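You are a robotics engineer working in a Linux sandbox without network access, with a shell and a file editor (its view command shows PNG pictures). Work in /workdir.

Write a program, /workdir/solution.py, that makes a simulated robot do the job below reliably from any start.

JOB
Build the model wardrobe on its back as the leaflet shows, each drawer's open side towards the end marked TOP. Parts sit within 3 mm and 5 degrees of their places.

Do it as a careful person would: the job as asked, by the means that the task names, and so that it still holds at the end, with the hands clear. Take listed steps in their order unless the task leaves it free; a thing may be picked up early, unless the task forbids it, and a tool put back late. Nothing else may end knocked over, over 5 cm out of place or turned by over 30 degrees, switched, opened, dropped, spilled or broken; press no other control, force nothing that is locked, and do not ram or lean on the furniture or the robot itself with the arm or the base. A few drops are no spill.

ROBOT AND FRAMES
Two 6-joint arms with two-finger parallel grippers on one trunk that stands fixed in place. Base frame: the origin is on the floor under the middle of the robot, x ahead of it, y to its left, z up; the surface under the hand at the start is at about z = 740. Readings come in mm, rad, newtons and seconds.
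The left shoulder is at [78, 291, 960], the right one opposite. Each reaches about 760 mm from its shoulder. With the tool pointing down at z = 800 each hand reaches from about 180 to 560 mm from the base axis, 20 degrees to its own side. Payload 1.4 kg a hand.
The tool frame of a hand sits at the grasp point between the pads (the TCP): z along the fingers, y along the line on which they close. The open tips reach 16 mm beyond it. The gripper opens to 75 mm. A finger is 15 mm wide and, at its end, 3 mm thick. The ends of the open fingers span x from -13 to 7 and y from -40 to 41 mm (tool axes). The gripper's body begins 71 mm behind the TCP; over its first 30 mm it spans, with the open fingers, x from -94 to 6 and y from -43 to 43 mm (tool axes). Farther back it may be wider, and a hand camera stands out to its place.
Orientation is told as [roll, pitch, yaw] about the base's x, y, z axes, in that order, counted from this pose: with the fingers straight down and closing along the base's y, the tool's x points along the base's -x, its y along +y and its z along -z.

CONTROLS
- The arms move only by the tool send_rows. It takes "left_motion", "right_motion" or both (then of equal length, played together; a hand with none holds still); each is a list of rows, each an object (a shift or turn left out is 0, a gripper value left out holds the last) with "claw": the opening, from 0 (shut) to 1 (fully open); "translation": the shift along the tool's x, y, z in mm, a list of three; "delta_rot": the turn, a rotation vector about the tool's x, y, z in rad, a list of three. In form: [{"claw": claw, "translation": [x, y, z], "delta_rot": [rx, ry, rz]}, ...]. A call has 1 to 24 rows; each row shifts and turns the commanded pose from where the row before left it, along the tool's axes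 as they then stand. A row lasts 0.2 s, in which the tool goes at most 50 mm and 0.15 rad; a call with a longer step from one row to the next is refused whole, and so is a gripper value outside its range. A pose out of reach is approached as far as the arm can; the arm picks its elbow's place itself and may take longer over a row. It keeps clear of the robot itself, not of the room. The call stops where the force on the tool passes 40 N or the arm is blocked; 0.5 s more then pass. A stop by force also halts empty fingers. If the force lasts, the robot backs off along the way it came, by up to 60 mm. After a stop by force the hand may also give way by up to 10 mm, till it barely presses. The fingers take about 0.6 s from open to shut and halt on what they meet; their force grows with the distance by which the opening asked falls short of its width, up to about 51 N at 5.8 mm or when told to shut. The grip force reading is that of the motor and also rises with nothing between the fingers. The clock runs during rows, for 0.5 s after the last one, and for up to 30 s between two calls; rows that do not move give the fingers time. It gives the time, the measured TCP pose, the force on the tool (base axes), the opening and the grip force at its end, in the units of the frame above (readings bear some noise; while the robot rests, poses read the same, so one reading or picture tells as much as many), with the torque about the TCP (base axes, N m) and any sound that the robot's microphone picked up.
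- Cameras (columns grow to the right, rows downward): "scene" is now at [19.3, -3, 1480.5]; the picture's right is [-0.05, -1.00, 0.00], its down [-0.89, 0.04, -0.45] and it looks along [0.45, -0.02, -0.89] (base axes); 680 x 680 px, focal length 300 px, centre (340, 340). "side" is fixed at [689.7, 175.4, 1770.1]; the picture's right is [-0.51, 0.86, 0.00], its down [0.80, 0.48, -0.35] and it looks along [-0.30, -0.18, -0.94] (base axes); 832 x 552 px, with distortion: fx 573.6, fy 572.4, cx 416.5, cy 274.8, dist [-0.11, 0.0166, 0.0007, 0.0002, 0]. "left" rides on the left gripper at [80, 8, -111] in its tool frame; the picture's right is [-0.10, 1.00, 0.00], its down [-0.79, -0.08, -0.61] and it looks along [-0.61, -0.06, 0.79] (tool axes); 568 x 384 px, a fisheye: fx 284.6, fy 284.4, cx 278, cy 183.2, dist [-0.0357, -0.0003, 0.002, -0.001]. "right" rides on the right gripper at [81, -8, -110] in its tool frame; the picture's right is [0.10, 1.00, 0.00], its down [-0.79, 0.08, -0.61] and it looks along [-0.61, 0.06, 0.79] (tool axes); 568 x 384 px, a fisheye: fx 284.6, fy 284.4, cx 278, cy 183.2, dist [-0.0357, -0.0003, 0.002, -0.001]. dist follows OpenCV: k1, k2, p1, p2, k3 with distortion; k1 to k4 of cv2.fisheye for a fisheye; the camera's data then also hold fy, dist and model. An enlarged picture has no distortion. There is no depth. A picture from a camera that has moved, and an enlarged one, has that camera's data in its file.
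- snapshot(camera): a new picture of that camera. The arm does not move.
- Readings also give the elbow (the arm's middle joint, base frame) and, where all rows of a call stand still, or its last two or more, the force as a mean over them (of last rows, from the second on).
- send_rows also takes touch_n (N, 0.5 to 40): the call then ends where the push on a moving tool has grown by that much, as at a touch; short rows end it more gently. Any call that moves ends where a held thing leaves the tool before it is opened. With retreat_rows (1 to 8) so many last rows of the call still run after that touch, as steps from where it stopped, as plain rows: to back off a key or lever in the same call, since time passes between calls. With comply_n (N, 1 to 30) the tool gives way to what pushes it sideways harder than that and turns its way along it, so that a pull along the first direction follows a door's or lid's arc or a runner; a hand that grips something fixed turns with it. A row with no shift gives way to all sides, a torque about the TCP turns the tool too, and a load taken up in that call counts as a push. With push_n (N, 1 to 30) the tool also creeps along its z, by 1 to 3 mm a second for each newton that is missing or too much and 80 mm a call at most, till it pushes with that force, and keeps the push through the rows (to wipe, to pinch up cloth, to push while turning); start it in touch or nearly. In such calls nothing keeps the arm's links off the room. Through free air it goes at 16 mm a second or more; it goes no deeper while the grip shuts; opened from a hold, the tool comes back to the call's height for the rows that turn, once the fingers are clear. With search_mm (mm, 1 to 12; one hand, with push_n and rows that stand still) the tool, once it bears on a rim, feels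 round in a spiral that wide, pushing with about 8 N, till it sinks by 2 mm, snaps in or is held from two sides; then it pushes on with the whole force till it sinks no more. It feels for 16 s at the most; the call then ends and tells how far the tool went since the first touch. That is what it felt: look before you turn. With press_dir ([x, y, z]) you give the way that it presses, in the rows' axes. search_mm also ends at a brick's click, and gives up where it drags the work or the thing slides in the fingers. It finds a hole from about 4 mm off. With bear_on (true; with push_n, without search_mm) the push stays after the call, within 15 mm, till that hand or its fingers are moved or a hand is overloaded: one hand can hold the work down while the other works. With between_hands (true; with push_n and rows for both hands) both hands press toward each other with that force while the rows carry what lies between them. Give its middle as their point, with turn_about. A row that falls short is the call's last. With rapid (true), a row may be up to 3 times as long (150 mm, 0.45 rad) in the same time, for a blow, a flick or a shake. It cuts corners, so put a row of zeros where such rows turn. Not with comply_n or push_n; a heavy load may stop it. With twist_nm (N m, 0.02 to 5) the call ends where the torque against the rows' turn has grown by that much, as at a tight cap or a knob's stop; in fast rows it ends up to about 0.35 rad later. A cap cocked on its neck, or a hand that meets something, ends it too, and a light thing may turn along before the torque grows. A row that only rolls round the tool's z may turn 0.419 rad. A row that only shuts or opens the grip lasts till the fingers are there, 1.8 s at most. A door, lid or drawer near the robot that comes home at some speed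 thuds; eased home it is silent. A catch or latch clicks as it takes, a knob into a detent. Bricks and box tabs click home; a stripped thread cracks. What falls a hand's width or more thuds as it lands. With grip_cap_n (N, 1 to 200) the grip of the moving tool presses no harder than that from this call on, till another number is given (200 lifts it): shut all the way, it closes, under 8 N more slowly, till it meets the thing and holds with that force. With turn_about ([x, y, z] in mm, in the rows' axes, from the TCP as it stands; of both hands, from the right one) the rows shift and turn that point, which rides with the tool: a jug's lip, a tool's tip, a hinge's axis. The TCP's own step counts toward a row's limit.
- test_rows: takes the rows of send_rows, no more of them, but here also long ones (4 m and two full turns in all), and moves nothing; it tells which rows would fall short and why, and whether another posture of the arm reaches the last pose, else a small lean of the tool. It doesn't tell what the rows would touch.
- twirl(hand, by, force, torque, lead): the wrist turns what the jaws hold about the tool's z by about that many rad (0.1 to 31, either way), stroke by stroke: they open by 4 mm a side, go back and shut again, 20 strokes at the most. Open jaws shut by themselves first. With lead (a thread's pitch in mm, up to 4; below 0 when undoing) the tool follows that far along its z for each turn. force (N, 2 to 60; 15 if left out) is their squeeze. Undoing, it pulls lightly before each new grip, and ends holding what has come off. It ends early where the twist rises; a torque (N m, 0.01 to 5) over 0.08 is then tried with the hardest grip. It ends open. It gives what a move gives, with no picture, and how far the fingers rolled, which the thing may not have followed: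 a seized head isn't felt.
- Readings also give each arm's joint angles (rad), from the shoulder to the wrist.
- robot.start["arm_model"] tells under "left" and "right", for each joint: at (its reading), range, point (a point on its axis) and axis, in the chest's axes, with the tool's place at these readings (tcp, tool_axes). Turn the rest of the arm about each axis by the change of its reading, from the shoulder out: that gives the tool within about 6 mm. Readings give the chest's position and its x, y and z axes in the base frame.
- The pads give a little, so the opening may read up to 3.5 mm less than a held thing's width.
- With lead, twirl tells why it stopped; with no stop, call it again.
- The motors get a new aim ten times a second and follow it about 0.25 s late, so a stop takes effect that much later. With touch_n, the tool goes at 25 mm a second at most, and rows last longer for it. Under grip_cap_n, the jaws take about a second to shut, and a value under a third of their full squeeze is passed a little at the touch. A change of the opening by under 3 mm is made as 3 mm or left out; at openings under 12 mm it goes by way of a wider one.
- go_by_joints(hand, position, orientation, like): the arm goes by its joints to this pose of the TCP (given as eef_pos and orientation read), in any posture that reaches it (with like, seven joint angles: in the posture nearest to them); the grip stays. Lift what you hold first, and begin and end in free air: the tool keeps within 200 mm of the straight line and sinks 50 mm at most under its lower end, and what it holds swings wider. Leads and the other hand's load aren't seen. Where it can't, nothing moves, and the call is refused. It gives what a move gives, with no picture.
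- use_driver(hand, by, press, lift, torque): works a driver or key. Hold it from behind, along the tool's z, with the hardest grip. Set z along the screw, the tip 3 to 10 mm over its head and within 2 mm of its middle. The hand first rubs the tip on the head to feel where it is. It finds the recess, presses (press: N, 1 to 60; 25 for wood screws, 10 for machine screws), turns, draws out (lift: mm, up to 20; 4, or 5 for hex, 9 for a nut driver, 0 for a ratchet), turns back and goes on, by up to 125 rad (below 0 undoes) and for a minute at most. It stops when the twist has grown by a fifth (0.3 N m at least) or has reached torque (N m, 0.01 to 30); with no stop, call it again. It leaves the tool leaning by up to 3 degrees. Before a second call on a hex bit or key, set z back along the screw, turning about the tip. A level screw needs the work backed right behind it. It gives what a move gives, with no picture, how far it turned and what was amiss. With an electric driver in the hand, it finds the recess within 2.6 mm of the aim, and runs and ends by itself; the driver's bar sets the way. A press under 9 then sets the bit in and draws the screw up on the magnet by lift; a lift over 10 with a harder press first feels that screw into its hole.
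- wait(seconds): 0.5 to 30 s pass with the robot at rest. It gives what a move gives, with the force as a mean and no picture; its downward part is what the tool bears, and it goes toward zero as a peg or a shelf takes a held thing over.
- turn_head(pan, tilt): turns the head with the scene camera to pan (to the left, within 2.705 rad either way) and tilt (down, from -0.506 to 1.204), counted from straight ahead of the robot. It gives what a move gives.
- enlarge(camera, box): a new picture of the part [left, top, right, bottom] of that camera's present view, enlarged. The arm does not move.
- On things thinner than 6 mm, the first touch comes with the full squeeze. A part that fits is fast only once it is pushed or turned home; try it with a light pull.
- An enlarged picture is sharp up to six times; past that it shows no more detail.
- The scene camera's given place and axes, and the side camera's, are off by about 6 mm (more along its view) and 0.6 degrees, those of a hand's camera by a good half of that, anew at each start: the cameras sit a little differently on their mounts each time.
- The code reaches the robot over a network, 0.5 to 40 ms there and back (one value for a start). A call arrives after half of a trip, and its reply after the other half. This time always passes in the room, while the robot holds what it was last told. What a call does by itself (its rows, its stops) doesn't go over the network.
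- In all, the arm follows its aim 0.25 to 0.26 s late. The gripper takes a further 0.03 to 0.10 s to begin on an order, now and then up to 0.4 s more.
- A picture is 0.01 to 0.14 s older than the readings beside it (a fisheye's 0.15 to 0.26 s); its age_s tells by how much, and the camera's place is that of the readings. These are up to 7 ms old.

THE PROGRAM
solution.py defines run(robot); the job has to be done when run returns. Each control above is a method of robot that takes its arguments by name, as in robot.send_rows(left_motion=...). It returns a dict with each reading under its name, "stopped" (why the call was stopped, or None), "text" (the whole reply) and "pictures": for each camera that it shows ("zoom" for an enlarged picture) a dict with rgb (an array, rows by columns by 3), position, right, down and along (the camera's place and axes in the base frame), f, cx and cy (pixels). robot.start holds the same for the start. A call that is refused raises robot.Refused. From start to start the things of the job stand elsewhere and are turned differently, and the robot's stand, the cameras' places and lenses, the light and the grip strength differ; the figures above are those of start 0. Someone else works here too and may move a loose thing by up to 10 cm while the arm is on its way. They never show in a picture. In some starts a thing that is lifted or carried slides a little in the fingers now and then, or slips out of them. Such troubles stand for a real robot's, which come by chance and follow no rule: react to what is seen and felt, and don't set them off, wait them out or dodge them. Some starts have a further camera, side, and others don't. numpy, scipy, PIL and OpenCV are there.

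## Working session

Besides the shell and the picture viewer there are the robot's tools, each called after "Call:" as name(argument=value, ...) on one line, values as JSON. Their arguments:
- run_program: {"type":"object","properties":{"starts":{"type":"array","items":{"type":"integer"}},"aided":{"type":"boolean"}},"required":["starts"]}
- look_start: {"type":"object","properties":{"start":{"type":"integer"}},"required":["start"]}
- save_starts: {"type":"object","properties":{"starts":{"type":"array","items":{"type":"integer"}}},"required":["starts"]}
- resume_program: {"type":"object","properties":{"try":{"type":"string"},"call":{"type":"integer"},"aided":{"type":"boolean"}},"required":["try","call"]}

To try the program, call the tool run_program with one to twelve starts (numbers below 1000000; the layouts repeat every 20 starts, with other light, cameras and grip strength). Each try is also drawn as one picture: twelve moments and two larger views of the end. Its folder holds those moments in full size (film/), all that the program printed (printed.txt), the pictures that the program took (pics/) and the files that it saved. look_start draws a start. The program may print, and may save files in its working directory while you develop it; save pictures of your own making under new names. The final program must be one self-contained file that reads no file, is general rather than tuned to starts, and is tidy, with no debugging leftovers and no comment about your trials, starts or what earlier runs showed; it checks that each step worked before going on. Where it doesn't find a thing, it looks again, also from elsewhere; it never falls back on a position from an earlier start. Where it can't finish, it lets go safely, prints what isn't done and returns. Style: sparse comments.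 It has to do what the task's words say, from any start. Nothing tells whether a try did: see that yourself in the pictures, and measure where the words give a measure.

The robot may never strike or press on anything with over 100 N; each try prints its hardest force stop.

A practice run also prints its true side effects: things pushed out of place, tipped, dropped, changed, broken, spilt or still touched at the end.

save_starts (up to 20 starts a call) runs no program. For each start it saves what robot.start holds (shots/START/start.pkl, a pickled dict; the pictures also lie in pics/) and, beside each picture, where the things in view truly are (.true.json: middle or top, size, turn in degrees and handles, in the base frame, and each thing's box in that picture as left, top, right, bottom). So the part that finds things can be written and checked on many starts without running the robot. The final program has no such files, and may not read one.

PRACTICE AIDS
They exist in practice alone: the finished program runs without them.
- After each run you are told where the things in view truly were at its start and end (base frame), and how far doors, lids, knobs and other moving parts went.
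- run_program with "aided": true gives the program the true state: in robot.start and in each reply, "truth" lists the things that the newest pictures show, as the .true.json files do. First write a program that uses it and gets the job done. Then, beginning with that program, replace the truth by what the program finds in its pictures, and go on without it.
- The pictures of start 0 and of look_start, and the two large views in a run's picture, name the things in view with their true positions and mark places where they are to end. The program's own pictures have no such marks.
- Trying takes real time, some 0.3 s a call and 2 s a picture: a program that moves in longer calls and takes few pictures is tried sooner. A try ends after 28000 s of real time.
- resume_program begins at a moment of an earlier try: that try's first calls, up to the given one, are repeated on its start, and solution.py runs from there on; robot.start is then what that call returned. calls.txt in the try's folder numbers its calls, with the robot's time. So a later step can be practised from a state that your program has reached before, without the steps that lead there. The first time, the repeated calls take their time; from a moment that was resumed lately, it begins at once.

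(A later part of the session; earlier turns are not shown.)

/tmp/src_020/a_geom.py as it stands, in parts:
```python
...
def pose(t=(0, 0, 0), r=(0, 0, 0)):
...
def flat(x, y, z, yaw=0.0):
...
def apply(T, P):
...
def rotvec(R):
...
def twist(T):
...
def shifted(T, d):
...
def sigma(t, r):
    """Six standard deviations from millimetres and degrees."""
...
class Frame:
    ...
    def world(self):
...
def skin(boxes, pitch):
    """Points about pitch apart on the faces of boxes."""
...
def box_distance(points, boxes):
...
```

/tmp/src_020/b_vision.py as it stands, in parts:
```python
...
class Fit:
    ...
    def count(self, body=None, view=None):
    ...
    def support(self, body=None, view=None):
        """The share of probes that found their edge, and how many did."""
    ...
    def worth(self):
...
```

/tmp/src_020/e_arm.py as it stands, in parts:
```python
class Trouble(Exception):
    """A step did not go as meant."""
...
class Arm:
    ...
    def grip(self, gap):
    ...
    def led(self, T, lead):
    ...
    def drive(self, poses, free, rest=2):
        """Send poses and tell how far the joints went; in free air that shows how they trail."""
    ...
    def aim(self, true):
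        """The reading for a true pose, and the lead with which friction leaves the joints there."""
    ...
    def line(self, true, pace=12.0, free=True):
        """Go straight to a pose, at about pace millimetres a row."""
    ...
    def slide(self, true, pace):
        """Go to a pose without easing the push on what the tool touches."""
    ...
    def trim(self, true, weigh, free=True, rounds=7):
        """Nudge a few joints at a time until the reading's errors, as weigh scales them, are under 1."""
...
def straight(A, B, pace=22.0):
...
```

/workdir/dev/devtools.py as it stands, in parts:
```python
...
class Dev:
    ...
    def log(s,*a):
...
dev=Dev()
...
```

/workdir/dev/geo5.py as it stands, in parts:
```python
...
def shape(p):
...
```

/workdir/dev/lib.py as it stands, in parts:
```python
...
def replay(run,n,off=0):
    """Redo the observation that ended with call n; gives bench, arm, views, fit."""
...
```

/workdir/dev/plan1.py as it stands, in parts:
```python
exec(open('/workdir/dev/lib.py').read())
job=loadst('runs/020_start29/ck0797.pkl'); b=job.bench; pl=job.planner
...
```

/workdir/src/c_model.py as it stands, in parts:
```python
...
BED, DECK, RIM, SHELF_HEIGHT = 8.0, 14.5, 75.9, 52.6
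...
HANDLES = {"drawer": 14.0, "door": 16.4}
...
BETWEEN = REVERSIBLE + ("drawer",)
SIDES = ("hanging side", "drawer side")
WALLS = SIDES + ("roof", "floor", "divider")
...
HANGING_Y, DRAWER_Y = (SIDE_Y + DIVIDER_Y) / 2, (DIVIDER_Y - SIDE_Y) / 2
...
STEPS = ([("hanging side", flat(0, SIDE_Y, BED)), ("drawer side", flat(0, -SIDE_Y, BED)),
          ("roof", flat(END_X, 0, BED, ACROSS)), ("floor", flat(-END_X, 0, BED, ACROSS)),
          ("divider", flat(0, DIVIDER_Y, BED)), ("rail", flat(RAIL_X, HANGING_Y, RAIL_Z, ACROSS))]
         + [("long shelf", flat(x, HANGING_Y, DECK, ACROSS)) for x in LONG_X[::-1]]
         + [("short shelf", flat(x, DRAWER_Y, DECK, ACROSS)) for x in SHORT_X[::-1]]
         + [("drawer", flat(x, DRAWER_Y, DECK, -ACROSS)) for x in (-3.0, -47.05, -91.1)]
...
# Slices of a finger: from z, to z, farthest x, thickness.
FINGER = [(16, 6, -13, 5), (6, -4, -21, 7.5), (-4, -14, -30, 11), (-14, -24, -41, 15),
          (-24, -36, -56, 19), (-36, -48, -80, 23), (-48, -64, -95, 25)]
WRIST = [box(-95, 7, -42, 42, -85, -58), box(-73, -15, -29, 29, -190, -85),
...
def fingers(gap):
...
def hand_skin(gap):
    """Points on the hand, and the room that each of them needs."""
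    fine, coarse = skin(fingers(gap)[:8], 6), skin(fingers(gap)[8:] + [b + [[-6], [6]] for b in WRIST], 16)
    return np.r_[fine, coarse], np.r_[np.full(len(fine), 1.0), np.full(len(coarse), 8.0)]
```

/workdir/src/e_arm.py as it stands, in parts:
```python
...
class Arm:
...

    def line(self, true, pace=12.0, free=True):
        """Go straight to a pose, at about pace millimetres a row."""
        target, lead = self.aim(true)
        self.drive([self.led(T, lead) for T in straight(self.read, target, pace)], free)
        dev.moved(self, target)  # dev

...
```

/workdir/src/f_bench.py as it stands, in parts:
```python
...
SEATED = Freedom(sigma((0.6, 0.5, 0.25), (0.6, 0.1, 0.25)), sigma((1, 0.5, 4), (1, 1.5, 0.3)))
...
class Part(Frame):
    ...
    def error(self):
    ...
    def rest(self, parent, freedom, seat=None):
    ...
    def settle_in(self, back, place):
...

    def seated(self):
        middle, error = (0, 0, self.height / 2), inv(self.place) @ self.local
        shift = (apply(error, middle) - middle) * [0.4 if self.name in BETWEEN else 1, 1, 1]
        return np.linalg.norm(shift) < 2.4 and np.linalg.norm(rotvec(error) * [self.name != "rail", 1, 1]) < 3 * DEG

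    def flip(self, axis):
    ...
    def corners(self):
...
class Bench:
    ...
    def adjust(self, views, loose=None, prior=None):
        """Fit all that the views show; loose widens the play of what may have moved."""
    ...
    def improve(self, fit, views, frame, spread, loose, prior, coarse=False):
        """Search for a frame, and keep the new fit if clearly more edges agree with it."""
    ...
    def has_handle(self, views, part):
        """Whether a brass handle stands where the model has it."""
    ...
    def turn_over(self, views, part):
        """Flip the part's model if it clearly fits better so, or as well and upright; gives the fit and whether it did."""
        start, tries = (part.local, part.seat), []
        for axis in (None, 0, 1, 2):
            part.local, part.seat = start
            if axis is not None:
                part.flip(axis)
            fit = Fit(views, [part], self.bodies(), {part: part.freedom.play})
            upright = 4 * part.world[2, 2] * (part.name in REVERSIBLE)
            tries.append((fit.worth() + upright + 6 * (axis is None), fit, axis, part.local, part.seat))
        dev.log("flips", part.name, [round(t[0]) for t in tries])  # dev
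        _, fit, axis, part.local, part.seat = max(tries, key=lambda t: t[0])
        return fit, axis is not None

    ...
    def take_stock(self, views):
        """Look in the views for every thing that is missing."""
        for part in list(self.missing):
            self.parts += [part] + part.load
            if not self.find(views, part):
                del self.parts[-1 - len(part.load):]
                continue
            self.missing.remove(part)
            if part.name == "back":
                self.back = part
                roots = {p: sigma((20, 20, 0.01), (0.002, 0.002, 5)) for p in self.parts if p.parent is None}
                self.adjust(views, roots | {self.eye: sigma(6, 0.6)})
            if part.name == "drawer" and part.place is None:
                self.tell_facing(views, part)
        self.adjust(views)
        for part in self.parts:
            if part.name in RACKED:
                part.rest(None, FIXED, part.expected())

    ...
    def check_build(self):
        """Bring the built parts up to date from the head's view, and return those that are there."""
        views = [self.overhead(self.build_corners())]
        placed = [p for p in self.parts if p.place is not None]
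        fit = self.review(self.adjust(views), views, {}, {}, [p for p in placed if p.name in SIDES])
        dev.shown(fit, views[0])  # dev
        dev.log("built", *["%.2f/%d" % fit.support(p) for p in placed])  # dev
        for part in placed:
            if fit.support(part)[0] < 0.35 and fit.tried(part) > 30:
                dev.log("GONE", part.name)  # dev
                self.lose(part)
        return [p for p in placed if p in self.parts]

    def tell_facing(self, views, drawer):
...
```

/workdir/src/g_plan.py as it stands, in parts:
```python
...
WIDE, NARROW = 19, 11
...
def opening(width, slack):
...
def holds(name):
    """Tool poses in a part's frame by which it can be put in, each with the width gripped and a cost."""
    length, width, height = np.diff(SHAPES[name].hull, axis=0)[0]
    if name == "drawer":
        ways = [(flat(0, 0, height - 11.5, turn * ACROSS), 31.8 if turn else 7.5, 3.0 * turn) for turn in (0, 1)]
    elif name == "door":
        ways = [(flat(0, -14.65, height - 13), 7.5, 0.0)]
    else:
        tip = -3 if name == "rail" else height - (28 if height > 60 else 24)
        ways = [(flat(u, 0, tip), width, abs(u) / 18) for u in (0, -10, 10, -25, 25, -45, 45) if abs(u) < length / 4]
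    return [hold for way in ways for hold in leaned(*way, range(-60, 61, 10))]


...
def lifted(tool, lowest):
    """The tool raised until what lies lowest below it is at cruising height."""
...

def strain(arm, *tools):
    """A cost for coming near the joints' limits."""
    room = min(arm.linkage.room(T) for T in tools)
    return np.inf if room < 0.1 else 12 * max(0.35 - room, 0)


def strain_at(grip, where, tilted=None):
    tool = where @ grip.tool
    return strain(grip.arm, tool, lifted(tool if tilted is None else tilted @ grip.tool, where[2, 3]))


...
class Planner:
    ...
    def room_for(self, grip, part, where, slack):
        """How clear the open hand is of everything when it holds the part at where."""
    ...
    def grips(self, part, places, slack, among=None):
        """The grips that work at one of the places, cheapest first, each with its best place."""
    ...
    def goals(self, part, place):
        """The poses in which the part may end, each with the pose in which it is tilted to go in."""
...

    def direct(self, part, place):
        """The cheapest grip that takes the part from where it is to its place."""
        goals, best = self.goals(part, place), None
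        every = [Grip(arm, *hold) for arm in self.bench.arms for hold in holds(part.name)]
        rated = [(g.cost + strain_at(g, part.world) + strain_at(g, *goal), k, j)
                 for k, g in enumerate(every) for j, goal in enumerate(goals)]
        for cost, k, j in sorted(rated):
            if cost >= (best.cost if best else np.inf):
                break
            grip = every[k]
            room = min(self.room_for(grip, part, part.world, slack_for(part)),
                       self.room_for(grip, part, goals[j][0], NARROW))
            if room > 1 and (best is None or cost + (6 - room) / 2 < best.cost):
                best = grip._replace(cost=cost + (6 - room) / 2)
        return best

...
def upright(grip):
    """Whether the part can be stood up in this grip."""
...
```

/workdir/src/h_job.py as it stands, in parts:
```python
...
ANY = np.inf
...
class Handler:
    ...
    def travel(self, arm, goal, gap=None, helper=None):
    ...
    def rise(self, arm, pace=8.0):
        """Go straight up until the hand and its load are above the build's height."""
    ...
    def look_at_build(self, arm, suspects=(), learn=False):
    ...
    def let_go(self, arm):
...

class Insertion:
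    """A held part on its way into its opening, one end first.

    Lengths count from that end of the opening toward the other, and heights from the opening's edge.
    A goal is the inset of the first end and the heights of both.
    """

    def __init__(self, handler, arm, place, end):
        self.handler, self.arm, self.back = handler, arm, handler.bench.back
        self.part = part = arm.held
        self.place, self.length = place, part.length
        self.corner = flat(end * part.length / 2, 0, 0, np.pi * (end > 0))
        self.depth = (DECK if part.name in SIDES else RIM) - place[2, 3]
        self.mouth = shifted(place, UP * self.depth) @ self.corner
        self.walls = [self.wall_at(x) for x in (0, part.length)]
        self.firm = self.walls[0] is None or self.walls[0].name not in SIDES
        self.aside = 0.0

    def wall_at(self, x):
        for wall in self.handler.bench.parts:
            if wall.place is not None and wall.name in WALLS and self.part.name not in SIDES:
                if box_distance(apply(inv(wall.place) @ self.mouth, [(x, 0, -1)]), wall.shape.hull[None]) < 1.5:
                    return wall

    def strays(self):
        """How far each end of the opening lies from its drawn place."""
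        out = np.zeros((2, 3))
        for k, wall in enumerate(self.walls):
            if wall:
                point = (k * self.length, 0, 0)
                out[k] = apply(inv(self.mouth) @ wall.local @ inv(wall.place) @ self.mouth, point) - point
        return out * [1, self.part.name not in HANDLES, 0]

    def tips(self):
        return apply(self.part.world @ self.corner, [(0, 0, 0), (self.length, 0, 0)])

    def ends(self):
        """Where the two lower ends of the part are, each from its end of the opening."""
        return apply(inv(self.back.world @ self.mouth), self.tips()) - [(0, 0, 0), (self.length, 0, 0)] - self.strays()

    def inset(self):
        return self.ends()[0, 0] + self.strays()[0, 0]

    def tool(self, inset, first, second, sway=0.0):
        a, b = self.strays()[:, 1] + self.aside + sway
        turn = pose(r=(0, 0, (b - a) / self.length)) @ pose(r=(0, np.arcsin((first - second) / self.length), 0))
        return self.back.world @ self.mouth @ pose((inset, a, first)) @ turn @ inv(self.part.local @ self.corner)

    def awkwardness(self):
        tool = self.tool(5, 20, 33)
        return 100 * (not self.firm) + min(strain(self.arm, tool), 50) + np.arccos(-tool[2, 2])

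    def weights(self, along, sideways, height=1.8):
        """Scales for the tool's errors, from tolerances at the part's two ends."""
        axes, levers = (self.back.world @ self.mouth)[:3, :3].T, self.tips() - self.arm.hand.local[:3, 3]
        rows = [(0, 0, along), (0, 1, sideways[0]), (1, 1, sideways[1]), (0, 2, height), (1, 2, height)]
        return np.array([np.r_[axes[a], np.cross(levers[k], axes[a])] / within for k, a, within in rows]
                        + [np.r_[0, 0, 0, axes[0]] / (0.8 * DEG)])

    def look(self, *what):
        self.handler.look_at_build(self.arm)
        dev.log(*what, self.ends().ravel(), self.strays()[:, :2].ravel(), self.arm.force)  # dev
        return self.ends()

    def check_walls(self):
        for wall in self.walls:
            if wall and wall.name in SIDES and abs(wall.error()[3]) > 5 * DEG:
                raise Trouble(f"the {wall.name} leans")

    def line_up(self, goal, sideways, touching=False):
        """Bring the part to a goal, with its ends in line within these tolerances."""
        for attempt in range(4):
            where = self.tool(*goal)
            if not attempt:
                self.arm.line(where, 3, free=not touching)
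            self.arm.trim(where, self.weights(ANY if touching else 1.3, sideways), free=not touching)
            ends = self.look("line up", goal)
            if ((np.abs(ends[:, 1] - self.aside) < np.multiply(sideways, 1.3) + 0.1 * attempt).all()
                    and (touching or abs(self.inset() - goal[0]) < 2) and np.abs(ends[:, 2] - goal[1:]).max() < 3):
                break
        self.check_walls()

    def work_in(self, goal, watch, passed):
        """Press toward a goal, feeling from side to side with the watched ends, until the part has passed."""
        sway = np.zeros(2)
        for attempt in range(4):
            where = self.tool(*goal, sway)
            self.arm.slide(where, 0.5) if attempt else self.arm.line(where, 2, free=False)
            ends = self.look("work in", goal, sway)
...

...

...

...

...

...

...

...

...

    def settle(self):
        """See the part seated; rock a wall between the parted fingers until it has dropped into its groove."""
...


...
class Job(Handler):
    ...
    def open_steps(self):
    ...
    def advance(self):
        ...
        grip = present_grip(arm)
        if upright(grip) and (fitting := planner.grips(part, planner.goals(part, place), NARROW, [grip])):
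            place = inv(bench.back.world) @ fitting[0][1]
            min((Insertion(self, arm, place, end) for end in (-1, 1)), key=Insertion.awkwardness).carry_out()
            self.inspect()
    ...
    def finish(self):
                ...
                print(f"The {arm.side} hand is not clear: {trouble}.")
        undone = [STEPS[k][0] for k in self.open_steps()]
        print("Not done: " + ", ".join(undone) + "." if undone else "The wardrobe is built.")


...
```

```bash
cd /workdir; rm -rf runs/021_* runs/013_* runs/014_* runs/017_* runs/018_*; python3 - <<'E'
import re
def sub(path, old, new, count=1):
    s=open(path).read(); assert s.count(old)>=1, (path, old); assert count!=1 or s.count(old)==1, ('many',path,old)
    open(path,'w').write(s.replace(old,new))

# finger model, shallower grip on shelves
sub('src/c_model.py','''FINGER = [(16, 6, -13, 5), (6, -4, -21, 7.5), (-4, -14, -30, 11), (-14, -24, -41, 15),
          (-24, -36, -56, 19), (-36, -48, -80, 23), (-48, -64, -95, 25)]''','''FINGER = [(16, 6, -13, 5), (6, -4, -21, 7.5), (-4, -14, -30, 11), (-14, -19, -35, 13), (-19, -24, -41, 15),
          (-24, -36, -56, 19), (-36, -48, -80, 23), (-48, -64, -95, 25)]''')
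sub('src/c_model.py','skin(fingers(gap)[:8], 6), skin(fingers(gap)[8:]','skin(fingers(gap)[:10], 6), skin(fingers(gap)[10:]')
sub('src/g_plan.py','(28 if height > 60 else 24)','(28 if name in WALLS else 20)')

# hysteresis for the grip that the part is in
sub('src/g_plan.py','''def strain(arm, *tools):
    """A cost for coming near the joints' limits."""
    room = min(arm.linkage.room(T) for T in tools)
    return np.inf if room < 0.1 else 12 * max(0.35 - room, 0)


def strain_at(grip, where, tilted=None):
    tool = where @ grip.tool
    return strain(grip.arm, tool, lifted(tool if tilted is None else tilted @ grip.tool, where[2, 3]))
''','''def strain(arm, *tools, least=0.1):
    """A cost for coming near the joints' limits."""
    room = min(arm.linkage.room(T) for T in tools)
    return np.inf if room < least else 12 * max(0.35 - room, 0)


def strain_at(grip, where, tilted=None, least=0.1):
    tool = where @ grip.tool
    return strain(grip.arm, tool, lifted(tool if tilted is None else tilted @ grip.tool, where[2, 3]), least=least)
''')
sub('src/g_plan.py','''    def direct(self, part, place):''','''    def goal_for(self, part, place, grip):
        """The pose in which the part can best end in the grip that it is in, if there is one."""
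        rated = [(strain_at(grip, *goal, least=0.04), self.room_for(grip, part, goal[0], NARROW), goal[0])
                 for goal in self.goals(part, place)]
        fitting = [(cost - room / 2, goal) for cost, room, goal in rated if cost < np.inf and room > -2]
        return min(fitting, key=lambda f: f[0], default=(0, None))[1]

    def direct(self, part, place):''')
sub('src/h_job.py','''        if upright(grip) and (fitting := planner.grips(part, planner.goals(part, place), NARROW, [grip])):
            place = inv(bench.back.world) @ fitting[0][1]
''','''        if upright(grip) and (goal := planner.goal_for(part, place, grip)) is not None:
            place = inv(bench.back.world) @ goal
''')

# line with a push from the first row on
sub('src/e_arm.py','''    def line(self, true, pace=12.0, free=True):
        """Go straight to a pose, at about pace millimetres a row."""
        target, lead = self.aim(true)
        self.drive([self.led(T, lead) for T in straight(self.read, target, pace)], free)''','''    def line(self, true, pace=12.0, free=True, ahead=0):
        """Go straight to a pose, at about pace millimetres a row; ahead shifts the start, to keep up a push."""
        target, lead = self.aim(true)
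        self.drive([self.led(T, lead) for T in straight(shifted(self.read, ahead), target, pace)], free)''')

# take stock again once the head is calibrated
sub('src/f_bench.py','''        for part in list(self.missing):
            self.parts += [part] + part.load''','''        queue = list(self.missing)
        for part in queue:
            self.parts += [part] + part.load''')
sub('src/f_bench.py','''                self.adjust(views, roots | {self.eye: sigma(6, 0.6)})
''','''                self.adjust(views, roots | {self.eye: sigma(6, 0.6)})
                queue += [p for p in self.missing if p.name.endswith("rack")]
''')

s=open('src/h_job.py').read()
a=s.index('class Insertion:'); b=s.index('    def settle(self):')
new='''class Insertion:
    """A held part on its way into its opening, one end first.

    Lengths count from that end of the opening toward the other, and heights from the opening's edge.
    A goal is the inset of the first end and the heights of both.
    """

    def __init__(self, handler, arm, place, end):
        self.handler, self.arm, self.back = handler, arm, handler.bench.back
        self.part = part = arm.held
        self.place, self.length = place, part.length
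        self.corner = flat(end * part.length / 2, 0, 0, np.pi * (end > 0))
        self.depth = (DECK if part.name in SIDES else RIM) - place[2, 3]
        self.mouth = shifted(place, UP * self.depth) @ self.corner
        self.walls = [self.wall_at(x) for x in (0, part.length)]
        self.firm = self.walls[0] is None or self.walls[0].name not in SIDES
        self.aside, self.slotted = np.zeros(2), False

    def wall_at(self, x):
        for wall in self.handler.bench.parts:
            if wall.place is not None and wall.name in WALLS and self.part.name not in SIDES:
                if box_distance(apply(inv(wall.place) @ self.mouth, [(x, 0, -1)]), wall.shape.hull[None]) < 1.5:
                    return wall

    def strays(self):
        """How far each end of the opening lies from its drawn place."""
        out = np.zeros((2, 3))
        for k, wall in enumerate(self.walls):
            if wall:
                point = (k * self.length, 0, 0)
                out[k] = apply(inv(self.mouth) @ wall.local @ inv(wall.place) @ self.mouth, point) - point
        return out * [1, self.part.name not in HANDLES, 0]

    def tips(self):
        return apply(self.part.world @ self.corner, [(0, 0, 0), (self.length, 0, 0)])

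    def ends(self):
        """Where the two lower ends of the part are, each from its end of the opening."""
        return apply(inv(self.back.world @ self.mouth), self.tips()) - [(0, 0, 0), (self.length, 0, 0)] - self.strays()

    def inset(self):
        return self.ends()[0, 0] + self.strays()[0, 0]

    def tool(self, inset, first, second, sway=0.0):
        a, b = self.strays()[:, 1] + self.aside + sway
        turn = pose(r=(0, 0, (b - a) / self.length)) @ pose(r=(0, np.arcsin((first - second) / self.length), 0))
        return self.back.world @ self.mouth @ pose((inset, a, first)) @ turn @ inv(self.part.local @ self.corner)

    def awkwardness(self):
        tool = self.tool(5, 20, 33)
        return 100 * (not self.firm) + min(strain(self.arm, tool), 50) + np.arccos(-tool[2, 2])

    def weights(self, along, sideways, height=1.8):
        """Scales for the tool's errors, from tolerances at the part's two ends."""
        axes, levers = (self.back.world @ self.mouth)[:3, :3].T, self.tips() - self.arm.hand.local[:3, 3]
        rows = [(0, 0, along), (0, 1, sideways[0]), (1, 1, sideways[1]), (0, 2, height), (1, 2, height)]
        return np.array([np.r_[axes[a], np.cross(levers[k], axes[a])] / within for k, a, within in rows]
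                        + [np.r_[0, 0, 0, axes[0]] / (0.8 * DEG)])

    def look(self, *what):
        self.handler.look_at_build(self.arm)
        ends = self.ends()
        dev.log(*what, ends.ravel(), self.strays()[:, :2].ravel(), self.arm.force)  # dev
        for wall in self.walls:
            if wall and wall.name in SIDES and abs(wall.error()[3]) > 6 * DEG:
                raise Trouble(f"the {wall.name} leans")
        if self.slotted and ends[0, 0] > 2.2:
            raise Trouble(f"the {self.part.name} has come out of its slot")
        return ends

    def press(self, goal, pace):
        """Go to a goal while the first end bears on the end of the opening."""
        along = (self.back.world @ self.mouth)[:3, 0]
        self.arm.line(self.tool(*goal), pace, free=False, ahead=along * min(goal[0] - self.inset(), 0))

    def line_up(self, goal, sideways, touching=False):
        """Bring the part to a goal, with its ends in line within these tolerances."""
        self.press(goal, 3) if touching else self.arm.line(self.tool(*goal), 3)
        for attempt in range(4):
            self.arm.trim(self.tool(*goal), self.weights(3.5 if touching else 1.3, sideways), free=not touching)
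            ends = self.look("line up", goal)
            if ((np.abs(ends[:, 1] - self.aside) < np.multiply(sideways, 1.3) + 0.1 * attempt).all()
                    and (touching or abs(self.inset() - goal[0]) < 2) and np.abs(ends[:, 2] - goal[1:]).max() < 3):
                break

    def work_in(self, goal, watch, passed):
        """Press toward a goal, feeling from side to side with the watched ends, until the part has passed."""
        sway = np.zeros(2)
        for attempt in range(4):
            self.arm.slide(self.tool(*goal, sway), 0.5) if attempt else self.press(goal, 2)
            ends = self.look("work in", goal, sway)
            if passed(ends):
                return True
            off = (ends[:, 1] - self.aside)[watch]
            sway[watch] = -np.sign(off + 0.25 * np.sign(sway[watch])) * (1.8 + 0.9 * attempt)
        return False

    def gate(self, before, beyond, watch, passed, within=0.4):
        """Take the watched ends past an edge; while the second end is watched, the first is in touch."""
        touching = 1 in watch
        sideways = [within if k in watch else ANY if touching else 1.5 for k in (0, 1)]
        for _ in range(4):
            self.line_up(before, sideways, touching)
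            if passed(self.ends()) or self.work_in(beyond, watch, passed):
                return
        raise Trouble(f"the {self.part.name} doesn't go in")

    def lower(self, inset, height):
        self.press((inset, height, height), 4)
        return self.look("down", height)

    def bottom_out(self, inset):
        """Take the part down; one that goes between walls may slide the last of the way by itself."""
        walled = self.part.name in BETWEEN
        if not walled:
            self.lower(inset, -self.depth / 2)
        ends = self.lower(inset, 0.5 - self.depth)
        for attempt in range(4):
            if ends[:, 2].max() < (8 if walled else 2.5) - self.depth:
                break
            sway = -np.sign(ends[:, 1]) * 1.5 * attempt
            self.arm.slide(self.tool(inset, *[-self.depth - 1 - attempt] * 2, sway), 1)
            ends = self.look("bottom", sway)
        if ends[:, 2].max() > 14 - self.depth:
            raise Trouble(f"the {self.part.name} sticks")

    def hover(self):
        self.handler.travel(self.arm, self.tool(6, 22, 35))
        self.handler.look_at_build(self.arm, [self.part], learn=True)
        dev.log("hover", self.ends().ravel())  # dev

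    def into_groove(self):
        self.hover()
        self.gate((2.5, 3, 10), (2.5, -4.5, 6), [0], lambda e: e[0, 2] < -1.5)
        self.gate((-2, -3, 4), (-2.5, -7, -7), [1], lambda e: e[:, 2].max() < -3.5)

    def find_slot(self):
        """Wipe the first end along its wall, askew, so that its leading corner catches on the slot's side."""
        skew = np.array([0, 8 * DEG * self.length])
        way = max((-1, 1), key=lambda s: min(self.arm.linkage.room(self.tool(6, h, h + 15, s * skew)) for h in (-6, 22)))
        self.aside = way * (skew - 4)
        self.hover()
        self.line_up((7, 6, 21), (2.5, 5))
        for attempt in range(4):
            self.line_up((7, -6, 9), (2, 5))
            self.arm.line(self.tool(2.5 - 0.5 * attempt, -6, 9), 2, free=False)
            for inset, sweep in ((-0.5, 10), (-2.5, 13)) if self.firm else ((0.5, 7.5), (-1, 9.5)):
                self.arm.slide(self.tool(inset, -6, 9, way * sweep), 1)
                x, y, z = self.look("wipe", way, inset)[0]
                if x < 1.3 + z * -15 / self.length and abs(y) < 2.2 and z < -1.5:
                    self.aside, self.slotted = np.zeros(2), True
                    return
                if y * way > 2:
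                    break
        raise Trouble(f"the {self.part.name} doesn't find its slot")

    def into_slots(self):
        self.find_slot()
        inset = -2.0 if self.firm else -0.7
        self.gate((inset, -6, 5), (inset, -8, -5), [1], lambda e: e[:, 2].max() < -1.5)
        if self.firm:
            return self.bottom_out(-1.5)
        # Low down, a push on a side would lever it over: the board slides the last of the way by itself.
        self.slotted = False
        for height in (-28, -44):
            self.lower(0, height)
            for _ in range(3):
                if abs(self.inset()) > 0.8:
                    self.arm.trim(self.tool(0, height, height), self.weights(0.5, (1.5, 1.5), 3), free=False)
                    self.look("centre")
        self.arm.slide(self.tool(0, -54, -54), 3)
        if self.look("down", -54)[:, 2].max() > -45:
            raise Trouble(f"the {self.part.name} sticks")

    def into_bay(self):
        self.hover()
        self.gate((5, 4, 15), (5, -5, 6), [0], lambda e: e[0, 2] < -1.5, 0.8)
        self.gate((-2, -5, 5), (-2, -6, -4), [1], lambda e: e[:, 2].max() < -1.5, 0.8)
        self.gate((-1.5, -5, -3), (-1.5, -18, -15), [0, 1], lambda e: e[:, 2].max() < -11, 0.5)
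        self.bottom_out(-1.5)

    def onto_shelves(self):
        """Lay a door down a little off its place, on its neighbour if it has one, and slide it home."""
        outward, first = np.sign(self.mouth[1, 1]), self.mouth[1, 3] < HANGING_Y
        aside, rests = (3.5, -self.depth) if first else (-3.0, 5.4 - self.depth)
        self.aside = np.full(2, aside * outward)
        self.hover()
        self.gate((6, 4, 16), (6, rests + 1, 7), [0], lambda e: e[0, 2] < -2, 1.0)
        self.gate((-2, rests + 1, 4), (-2, rests - 1, rests - 2), [1], lambda e: e[:, 2].max() < -2.5, 1.0)
        self.aside = np.zeros(2)
        for attempt in range(6):
            reach = -(1.5 + attempt) if first else 0.5 + 0.6 * attempt
            self.arm.slide(self.tool(-0.5, -0.5 - self.depth, -0.5 - self.depth, reach * outward), 0.8)
            ends = self.look("door", reach)
            if (ends[:, 1] * outward).max() < 0.2 if first else (ends[:, 1] * outward).min() > -0.6:
                break

    def carry_out(self):
        ways = {"drawer": self.into_bay, "door": self.onto_shelves} | dict.fromkeys(SIDES, self.into_groove)
        ways.get(self.part.name, self.into_slots)()
        self.handler.let_go(self.arm)
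        self.part.settle_in(self.back, self.place)
        self.settle()
        self.handler.rise(self.arm)

'''
open('src/h_job.py','w').write(s[:a]+new+s[b:])
E
grep -n "door\|settle" runs/020_start4/log.txt | awk -F: '$1>800 && $1<900' | grep -v "improve\|pick" | cut -c1-170; grep -n "door" runs/020_start3/log.txt | grep -v "improve\|pick\|TROUBLE"| cut -c1-170 | head -40
```

```text
808:1199 1625 189 settle drawer [ 1. 33.] [-0.84 -0.05  0.69  0.62 -0.06 -0.03]
813:1204 1635 191 PLAN door left 0.93 [  1.  -14.9  22.3] [ 0.  0. -1.] [-0. -1.  0.]
844:1249 1699 198 door -1.5 [-1.02  1.73 -4.39  0.82  1.97 -2.57] [ 0.42  0.   -1.44  0.  ] [-1.5  1.9  2.4]
846:1252 1704 199 door -2.5 [ 2.12 -0.17 -3.86  3.23  0.43 -3.7 ] [-0.19 -0.   -1.3   0.  ] [-1.2  1.5  1.5]
848:1255 1710 199 door -3.5 [ 2.11 -0.49 -4.18  3.14  0.4  -3.86] [-0.22 -0.   -1.25  0.  ] [-1.   0.7  4.2]
850:1258 1716 200 door -4.5 [ 2.16 -0.53 -4.27  3.2   0.38 -3.93] [-0.23 -0.   -1.27  0.  ] [-0.4  1.5  2.9]
852:1261 1721 200 door -5.5 [ 2.21 -0.59 -4.28  3.24  0.51 -4.31] [-0.23 -0.   -1.27  0.  ] [-0.2  1.3  4.4]
854:1264 1726 201 door -6.5 [ 2.11 -0.58 -4.35  3.24  0.32 -3.9 ] [-0.23 -0.   -1.35  0.  ] [0.5 0.6 3.4]
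857:1268 1732 201 settle door [ 0.82 59.  ] [ 0.28  0.48  0.24  0.45 -0.07  0.02]
862:1273 1740 203 PLAN door left 2.35 [ -2.55 -14.9   23.27] [ 0.17  0.   -0.98] [0. 1. 0.]
899:1336 1860 211 door 0.5 [-4.    0.48 -5.43 -2.59  1.05 -7.23] [ 1.6   0.    0.18 -0.  ] [ 1.8 -0.7  1.2]
6:  10   25  11 discover door 0.99 [276.81 248.12 739.44] 92.2
7:  10   29  14 discover door 0.95 [458.22 352.21 740.21] -8.52
996:1464 2041 239 PLAN door left 0.39 [  1.  -14.9  22.3] [ 0.  0. -1.] [-0. -1.  0.]
1026:1512 2120 245 door -1.5 [ 0.65  1.29 -5.72  0.67  2.47 -4.6 ] [-0.19  0.   -0.21  0.  ] [-0.6  0.7  0.7]
1028:1515 2126 246 door -2.5 [ 1.18 -0.66 -5.84  1.19  1.12 -4.28] [-0.17  0.   -0.19  0.  ] [-1.1  2.2  1.8]
1030:1518 2130 246 door -3.5 [ 1.1  -0.69 -5.51  1.16  0.35 -4.44] [-0.17 -0.   -0.24  0.  ] [-1.2  2.1  0.1]
1032:1521 2135 247 door -4.5 [ 1.25 -0.64 -4.62  1.17 -0.3  -4.65] [-0.18 -0.   -0.09  0.  ] [-1.5  2.7  1.2]
1035:1525 2141 248 settle door [  0.93 155.  ] [0.09 0.47 4.63 0.02 0.02 0.03]
1039:1529 2146 249 UNSEATED door [ 0.13  0.62  4.67 -0.36  0.03 -0.06]
1041:1530 2147 249 PLAN door left 0.0 [  1.  -14.9  22.3] [ 0.  0. -1.] [-0. -1.  0.]
1068:1582 2225 256 door -1.5 [ 0.69  2.91 -5.32  0.72  3.7  -4.26] [-0.2  -0.   -0.23 -0.  ] [-1.9  1.8  1.7]
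1070:1585 2232 256 door -2.5 [ 1.24  0.76 -4.66  1.28  3.47 -4.67] [-0.18 -0.   -0.25 -0.  ] [-1.3  1.2  1.6]
1072:1588 2240 257 door -3.5 [ 1.41  0.05 -5.43  1.46  1.67 -3.75] [-0.16 -0.   -0.22 -0.  ] [-0.2  1.   2.1]
1074:1591 2246 257 door -4.5 [ 1.51 -0.91 -4.69  1.58  0.25 -3.98] [-0.12  0.   -0.19 -0.  ] [-1.1  1.5  0.7]
1076:1594 2252 258 door -5.5 [ 1.53 -0.94 -4.79  1.53  0.09 -4.11] [-0.2 -0.  -0.2 -0. ] [0.1 1.4 3.3]
1079:1598 2258 258 settle door [  0.95 116.  ] [-0.48  0.84  4.38  1.26  0.34  0.03]
1083:1602 2266 259 UNSEATED door [-0.39  0.79  4.44  0.34  0.3   0.01]
1085:1603 2268 260 PLAN door left 0.0 [  1.  -14.9  22.3] [ 0.  0. -1.] [-0. -1.  0.]
1109:1640 2328 266 door -1.5 [ 1.18  0.74 -5.99  1.21 -0.25 -4.24] [-0.21 -0.   -0.25 -0.  ] [-1.2  1.7  0.7]
1111:1643 2333 266 door -2.5 [ 1.21 -0.15 -6.12  1.21 -0.33 -3.97] [-0.19 -0.   -0.2  -0.  ] [-0.5  0.3  1. ]
1114:1647 2340 267 settle door [  0.96 109.  ] [-0.66 -0.02  2.9  -1.43  1.24  0.21]
1118:1651 2347 268 UNSEATED door [-0.51  0.35  2.79 -1.63  1.11 -0.04]
1120:1652 2348 268 PLAN door left 0.03 [  1.  -14.9  22.3] [ 0.  0. -1.] [-0. -1.  0.]
1149:1716 2429 276 door -1.5 [ 0.15  0.3  -5.83  0.22  0.4  -1.92] [-0.17 -0.   -0.27 -0.  ] [-1.5  1.2  0.4]
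1151:1719 2436 276 door -2.5 [ 1.65 -0.54 -5.04  1.74  0.45 -4.38] [-0.17 -0.   -0.26 -0.  ] [-2.1  0.7  0.8]
1153:1722 2443 277 door -3.5 [ 1.61 -0.99 -4.71  1.68  0.06 -4.03] [-0.19 -0.   -0.26 -0.  ] [-0.1  0.   2.1]
1156:1726 2450 278 settle door [ 0.89 81.  ] [-1.75  0.69  0.52  0.08 -0.06  0.08]
1161:1730 2456 279 UNSEATED door [-2.47  0.8   0.23  0.81  0.05  0.08]
```

```bash
cd /workdir; grep -n '"door": Shape' /tmp/src_020/c_model.py; cat > dev/door1.py <<'E'
exec(open('/workdir/dev/lib.py').read())
for run,n in (('020_start3',1521),('020_start3',1525),('020_start3',1598),('020_start4',1264),('020_start4',1268),('020_start4',1336),('020_start4',1340)):
    try: bench,arm,views,fit=replay('runs/'+run,n)
    except Exception as e: print(run,n,repr(e)); continue
    for p in bench.parts:
        if p.name=='door' and p.step is not None:
            fit=bench.improve(fit,views,p,sigma((1,0.5,4),(1,1.5,0.3)),{arm.hand:sigma(1.2,.35)},{arm.hand:arm.hand.local})
            e=twist(inv(bench.back.world@STEPS[p.step][1])@p.world)*[1,1,1,57,57,57]
            print(run,n,p.step,'%.2f/%d'%fit.support(p),e,'held' if arm.held is p else '')
E
OMP_NUM_THREADS=1 timeout 300 python3 dev/door1.py
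```

```text
55:    "door": Shape([box(-109.65, 109.65, -29.75, 29.75, 0, 3.8), box(-26, 26, -18.65, -11.15, 3.8, 17.8)]),
020_start3 1521 15 0.97/153 [-0.77  0.18  2.5  -0.39 -0.26  0.17] held
020_start3 1525 15 0.99/130 [-0.12  0.21 -0.13 -0.09 -0.01  0.04] 
020_start3 1598 15 0.96/129 [-0.27  0.35 -0.16 -0.17  0.06  0.17] 
020_start4 1264 15 0.99/126 [-1.18  0.22  1.57  0.69 -0.86  0.13] held
020_start4 1268 15 0.98/92 [-0.59  0.1  -0.02 -0.32 -0.05  0.08] 
020_start4 1336 15 0.99/118 [-1.55  0.95 -0.03  0.16 -0.   -0.02] 
020_start4 1336 16 0.99/95 [-0.17 -0.74  1.1  -1.09  0.09  0.27] held
020_start4 1340 FileNotFoundError(2, 'No such file or directory')
```

```bash
cd /workdir; python3 - <<'E'
def sub(path, old, new):
    s=open(path).read(); assert s.count(old)==1, (s.count(old),path,old)
    open(path,'w').write(s.replace(old,new))
sub('src/f_bench.py','''    def seated(self):
        middle, error = (0, 0, self.height / 2), inv(self.place) @ self.local
        shift = (apply(error, middle) - middle) * [0.4 if self.name in BETWEEN else 1, 1, 1]
        return np.linalg.norm(shift) < 2.4 and np.linalg.norm(rotvec(error) * [self.name != "rail", 1, 1]) < 3 * DEG
''','''    def seated(self, leeway=1.0):
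        middle, error = (0, 0, self.height / 2), inv(self.place) @ self.local
        shift = (apply(error, middle) - middle) * [0.4 if self.name in BETWEEN else 1, 1, 1]
        turn = rotvec(error) * [self.name != "rail", 1, 1]
        return max(np.linalg.norm(shift) / 2.4, np.linalg.norm(turn) / (3 * DEG)) < leeway

    def bears(self, other):
        """Whether another part sits in this one's slots."""
        ends = apply(inv(self.world), other.corners())
        return self.name in WALLS and other.step > self.step and box_distance(ends, self.shape.hull[None]).min() < 0.5
''')
sub('src/f_bench.py','''            upright = 4 * part.world[2, 2] * (part.name in REVERSIBLE)
            tries.append((fit.worth() + upright + 6 * (axis is None), fit, axis, part.local, part.seat))''',
'''            upright = 4 * part.world[2, 2] * (part.name in REVERSIBLE)
            handle = 40 * (part.name in HANDLES and self.has_handle(views, part))
            tries.append((fit.worth() + upright + handle + 6 * (axis is None), fit, axis, part.local, part.seat))''')
sub('src/h_job.py','''        for part in placed:
            if not part.seated():
                dev.log("UNSEATED", part.name, part.error() * [1, 1, 1, 57, 57, 57])  # dev
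                part.rest(bench.back, SEATED)
                self.setbacks[part.step] += 1
''','''        for part in [p for p in placed if not p.seated(1 if p is self.target or p.name == "door" else 1.8)]:
            dev.log("UNSEATED", part.name, twist(inv(STEPS[part.step][1]) @ part.local) * [1, 1, 1, 57, 57, 57])  # dev
            # A wall that bears other parts stays in; what went in last may be wedging it.
            culprit = self.target if any(part.bears(p) for p in placed) else part
            if culprit.place is not None and not any(culprit.bears(p) for p in placed):
                culprit.rest(bench.back, SEATED)
                self.setbacks[culprit.step] += 1
''')
sub('src/h_job.py','''        undone = [STEPS[k][0] for k in self.open_steps()]
''','''        undone = [STEPS[k][0] for k in self.open_steps()]
        undone += [f"{p.name} (out of place)" for p in self.bench.parts if p.place is not None and not p.seated(1.5)]
''')
E
cat dev/build.sh; dev/build.sh dev/devtools.py; python3 dev/names.py; cat dev/cfg.json; cat dev/rum1.py dev/resc1.py
```

```text
#!/bin/bash
# usage: build.sh [extra files]
cd /workdir; cat src/*.py "$@" > solution.py; python3 -c "import ast;ast.parse(open('/workdir/solution.py').read())" && wc -l solution.py
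2467 solution.py
unused local corners in carve
unused local i in carve
unused local level in template
unused local lying in spot
unused local tool in jacobian
unused local lead in line
unused local first in follow
unused local last in follow
unused local ys in tiles
unused local top in has_handle
unused local y in has_handle
unused local length in holds
unused local width in holds
unused local tip in holds
unused local back in goals
unused local dip in goals
unused local back in rests
unused local yaws in rests
unused local goals in hand_over
unused local x in check_facing
unused local skew in check_facing
unused local levers in weights
unused local done in open_steps
unused local place in fetch
unused globals ['DRAWER_Y']
unknown attrs []
unused methods ['__getattr__', 'beside', 'call', 'late', 'lookup', 'persistent_id', 'persistent_load', 'point']
unread attrs ['last', 'n']
{"upto":17,"limit":3000}
import sys; sys.path.insert(0,'/workdir/dev')
from lib import *
run='/workdir/runs/016_start0'
job=loadst(run+'/ck0127.pkl'); bench=job.bench
fs=sorted(glob.glob(run+'/pics/*_zoom.png'),key=lambda f:int(f.split('/')[-1].split('_')[0]))
calls=[int(l.split()[0]) for l in open(run+'/calls.txt') if 'enlarge' in l]
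pic=loadpic(fs[calls.index(129)]); bench.head.local=camera_pose(pic); v=View(pic,bench.eye)
b=View(loadpic(fs[calls.index(6)]),bench.eye)
part=bench.missing[0]; half=np.diff(part.shape.hull,axis=0)[0]/2
t=time.time(); R=Rummage(b,v,[Frame(part.home[1],part.home[0],part.shape)],half,bench.rng); out=R.spot([v],TABLE,5); print(time.time()-t)
im=v.picture['rgb'][:,:,::-1].copy()
for k,T in enumerate(out):
    print(T[:3,3],T[:3,0],T[:3,1],R.score([v],T[None,:3,3],T[None,:3,:3],0.6))
    for uv in v.project(apply(T,R.edges[0])): cv2.circle(im,tuple(uv.round().astype(int)),2,[(0,255,0),(0,0,255),(255,0,0),(0,255,255),(255,0,255)][k],-1) if k<3 else 0
cv2.imwrite('/tmp/a.png',cv2.resize(np.hstack([im,np.repeat((R.change*127+128).astype(np.uint8)[:,:,None],3,2)]),None,fx=.7,fy=.7,interpolation=cv2.INTER_AREA))
import sys; sys.path.insert(0,'/workdir/dev')
from lib import *
def load(p):
    job=loadst(p); b=job.bench
    for p in b.parts+b.missing: p.tumbled=False
    for a in b.arms: a.parked=False
    return job
def show(g): return None if g is None else (g.arm.side,round(g.cost,1),g.width,g.tool[:3,3].round(0),g.tool[:3,2].round(2),g.tool[:3,1].round(2))
def trial(ck,step,T):
    job=load(ck); b=job.bench; P=job.planner
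    name,place=STEPS[step]
    part=next(p for p in b.parts if p.name==name and p.place is None)
    b.lay(part,T); part.step=step
    t=time.time(); g=P.first_grip(part,place)
    print(name,T[:3,3],'%.1fs'%(time.time()-t),show(g),g and upright(g))
    for k in range(4):
        if g is None: return
        t=time.time()
        if upright(g) and P.grips(part,P.goals(part,place),NARROW,[g._replace(cost=0)]): print('   insert'); return
        plan=not upright(g) and P.hand_over(part,place,g._replace(cost=0))
        if plan: g=plan[1]; print('   pass %.1fs'%(time.time()-t),round(plan[0],1),show(g),plan[2][:3,3],plan[2][:3,2]); continue
        try: spot=P.resting_spot(part,place,g)
        except Trouble as e: print('   ',e); return
        part.rest(None,LYING if spot[2,2]>.5 else FALLEN,spot); g=P.first_grip(part,place); print('   rest %.1fs'%(time.time()-t),spot[:3,3],spot[:3,2],show(g))
run='/workdir/runs/016_start1/'
cks={}
for l in open(run+'log.txt'):
    if 'CHECKPOINT' in l: cks.setdefault(int(l.split('CHECKPOINT')[1].replace('[',' ').replace('(',' ').replace(',',' ').split()[0]),run+'ck%04d.pkl'%int(l.split()[0]))
print({k:v[-8:-4] for k,v in cks.items()})
job=load(cks[1]); print([(p.name,p.world[:2,3].round(),round(heading(p.world)/DEG)) for p in job.bench.parts if p.parent is None])
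B=job.bench.back.world
def lie(x,y,z,yaw,roll=90): return flat(x,y,z,yaw*DEG)@pose(r=(roll*DEG,0,0))
x,y=B[:2,3]
if __name__=='__main__':
  trial(cks[1],1,lie(x,y,TABLE+DECK+4.5,10))
  trial(cks[1],1,lie(x,y,TABLE+DECK+4.5,10,-90))
  trial(cks[1],1,lie(x,y-20,TABLE+DECK+4.5,170))
  trial(cks[6],6,lie(260,200,TABLE+2.9,30))
  trial(cks[8],8,lie(260,-200,TABLE+2.9,70))
  trial(cks[5],5,lie(260,200,TABLE+4,70,0))
  trial(cks[12],12,lie(280,-400,TABLE+18.3,70))
  trial(cks[12],12,lie(280,-400,TABLE+18.3,70,-90))
  trial(cks[12],15,lie(280,250,TABLE+8,70,168))
```

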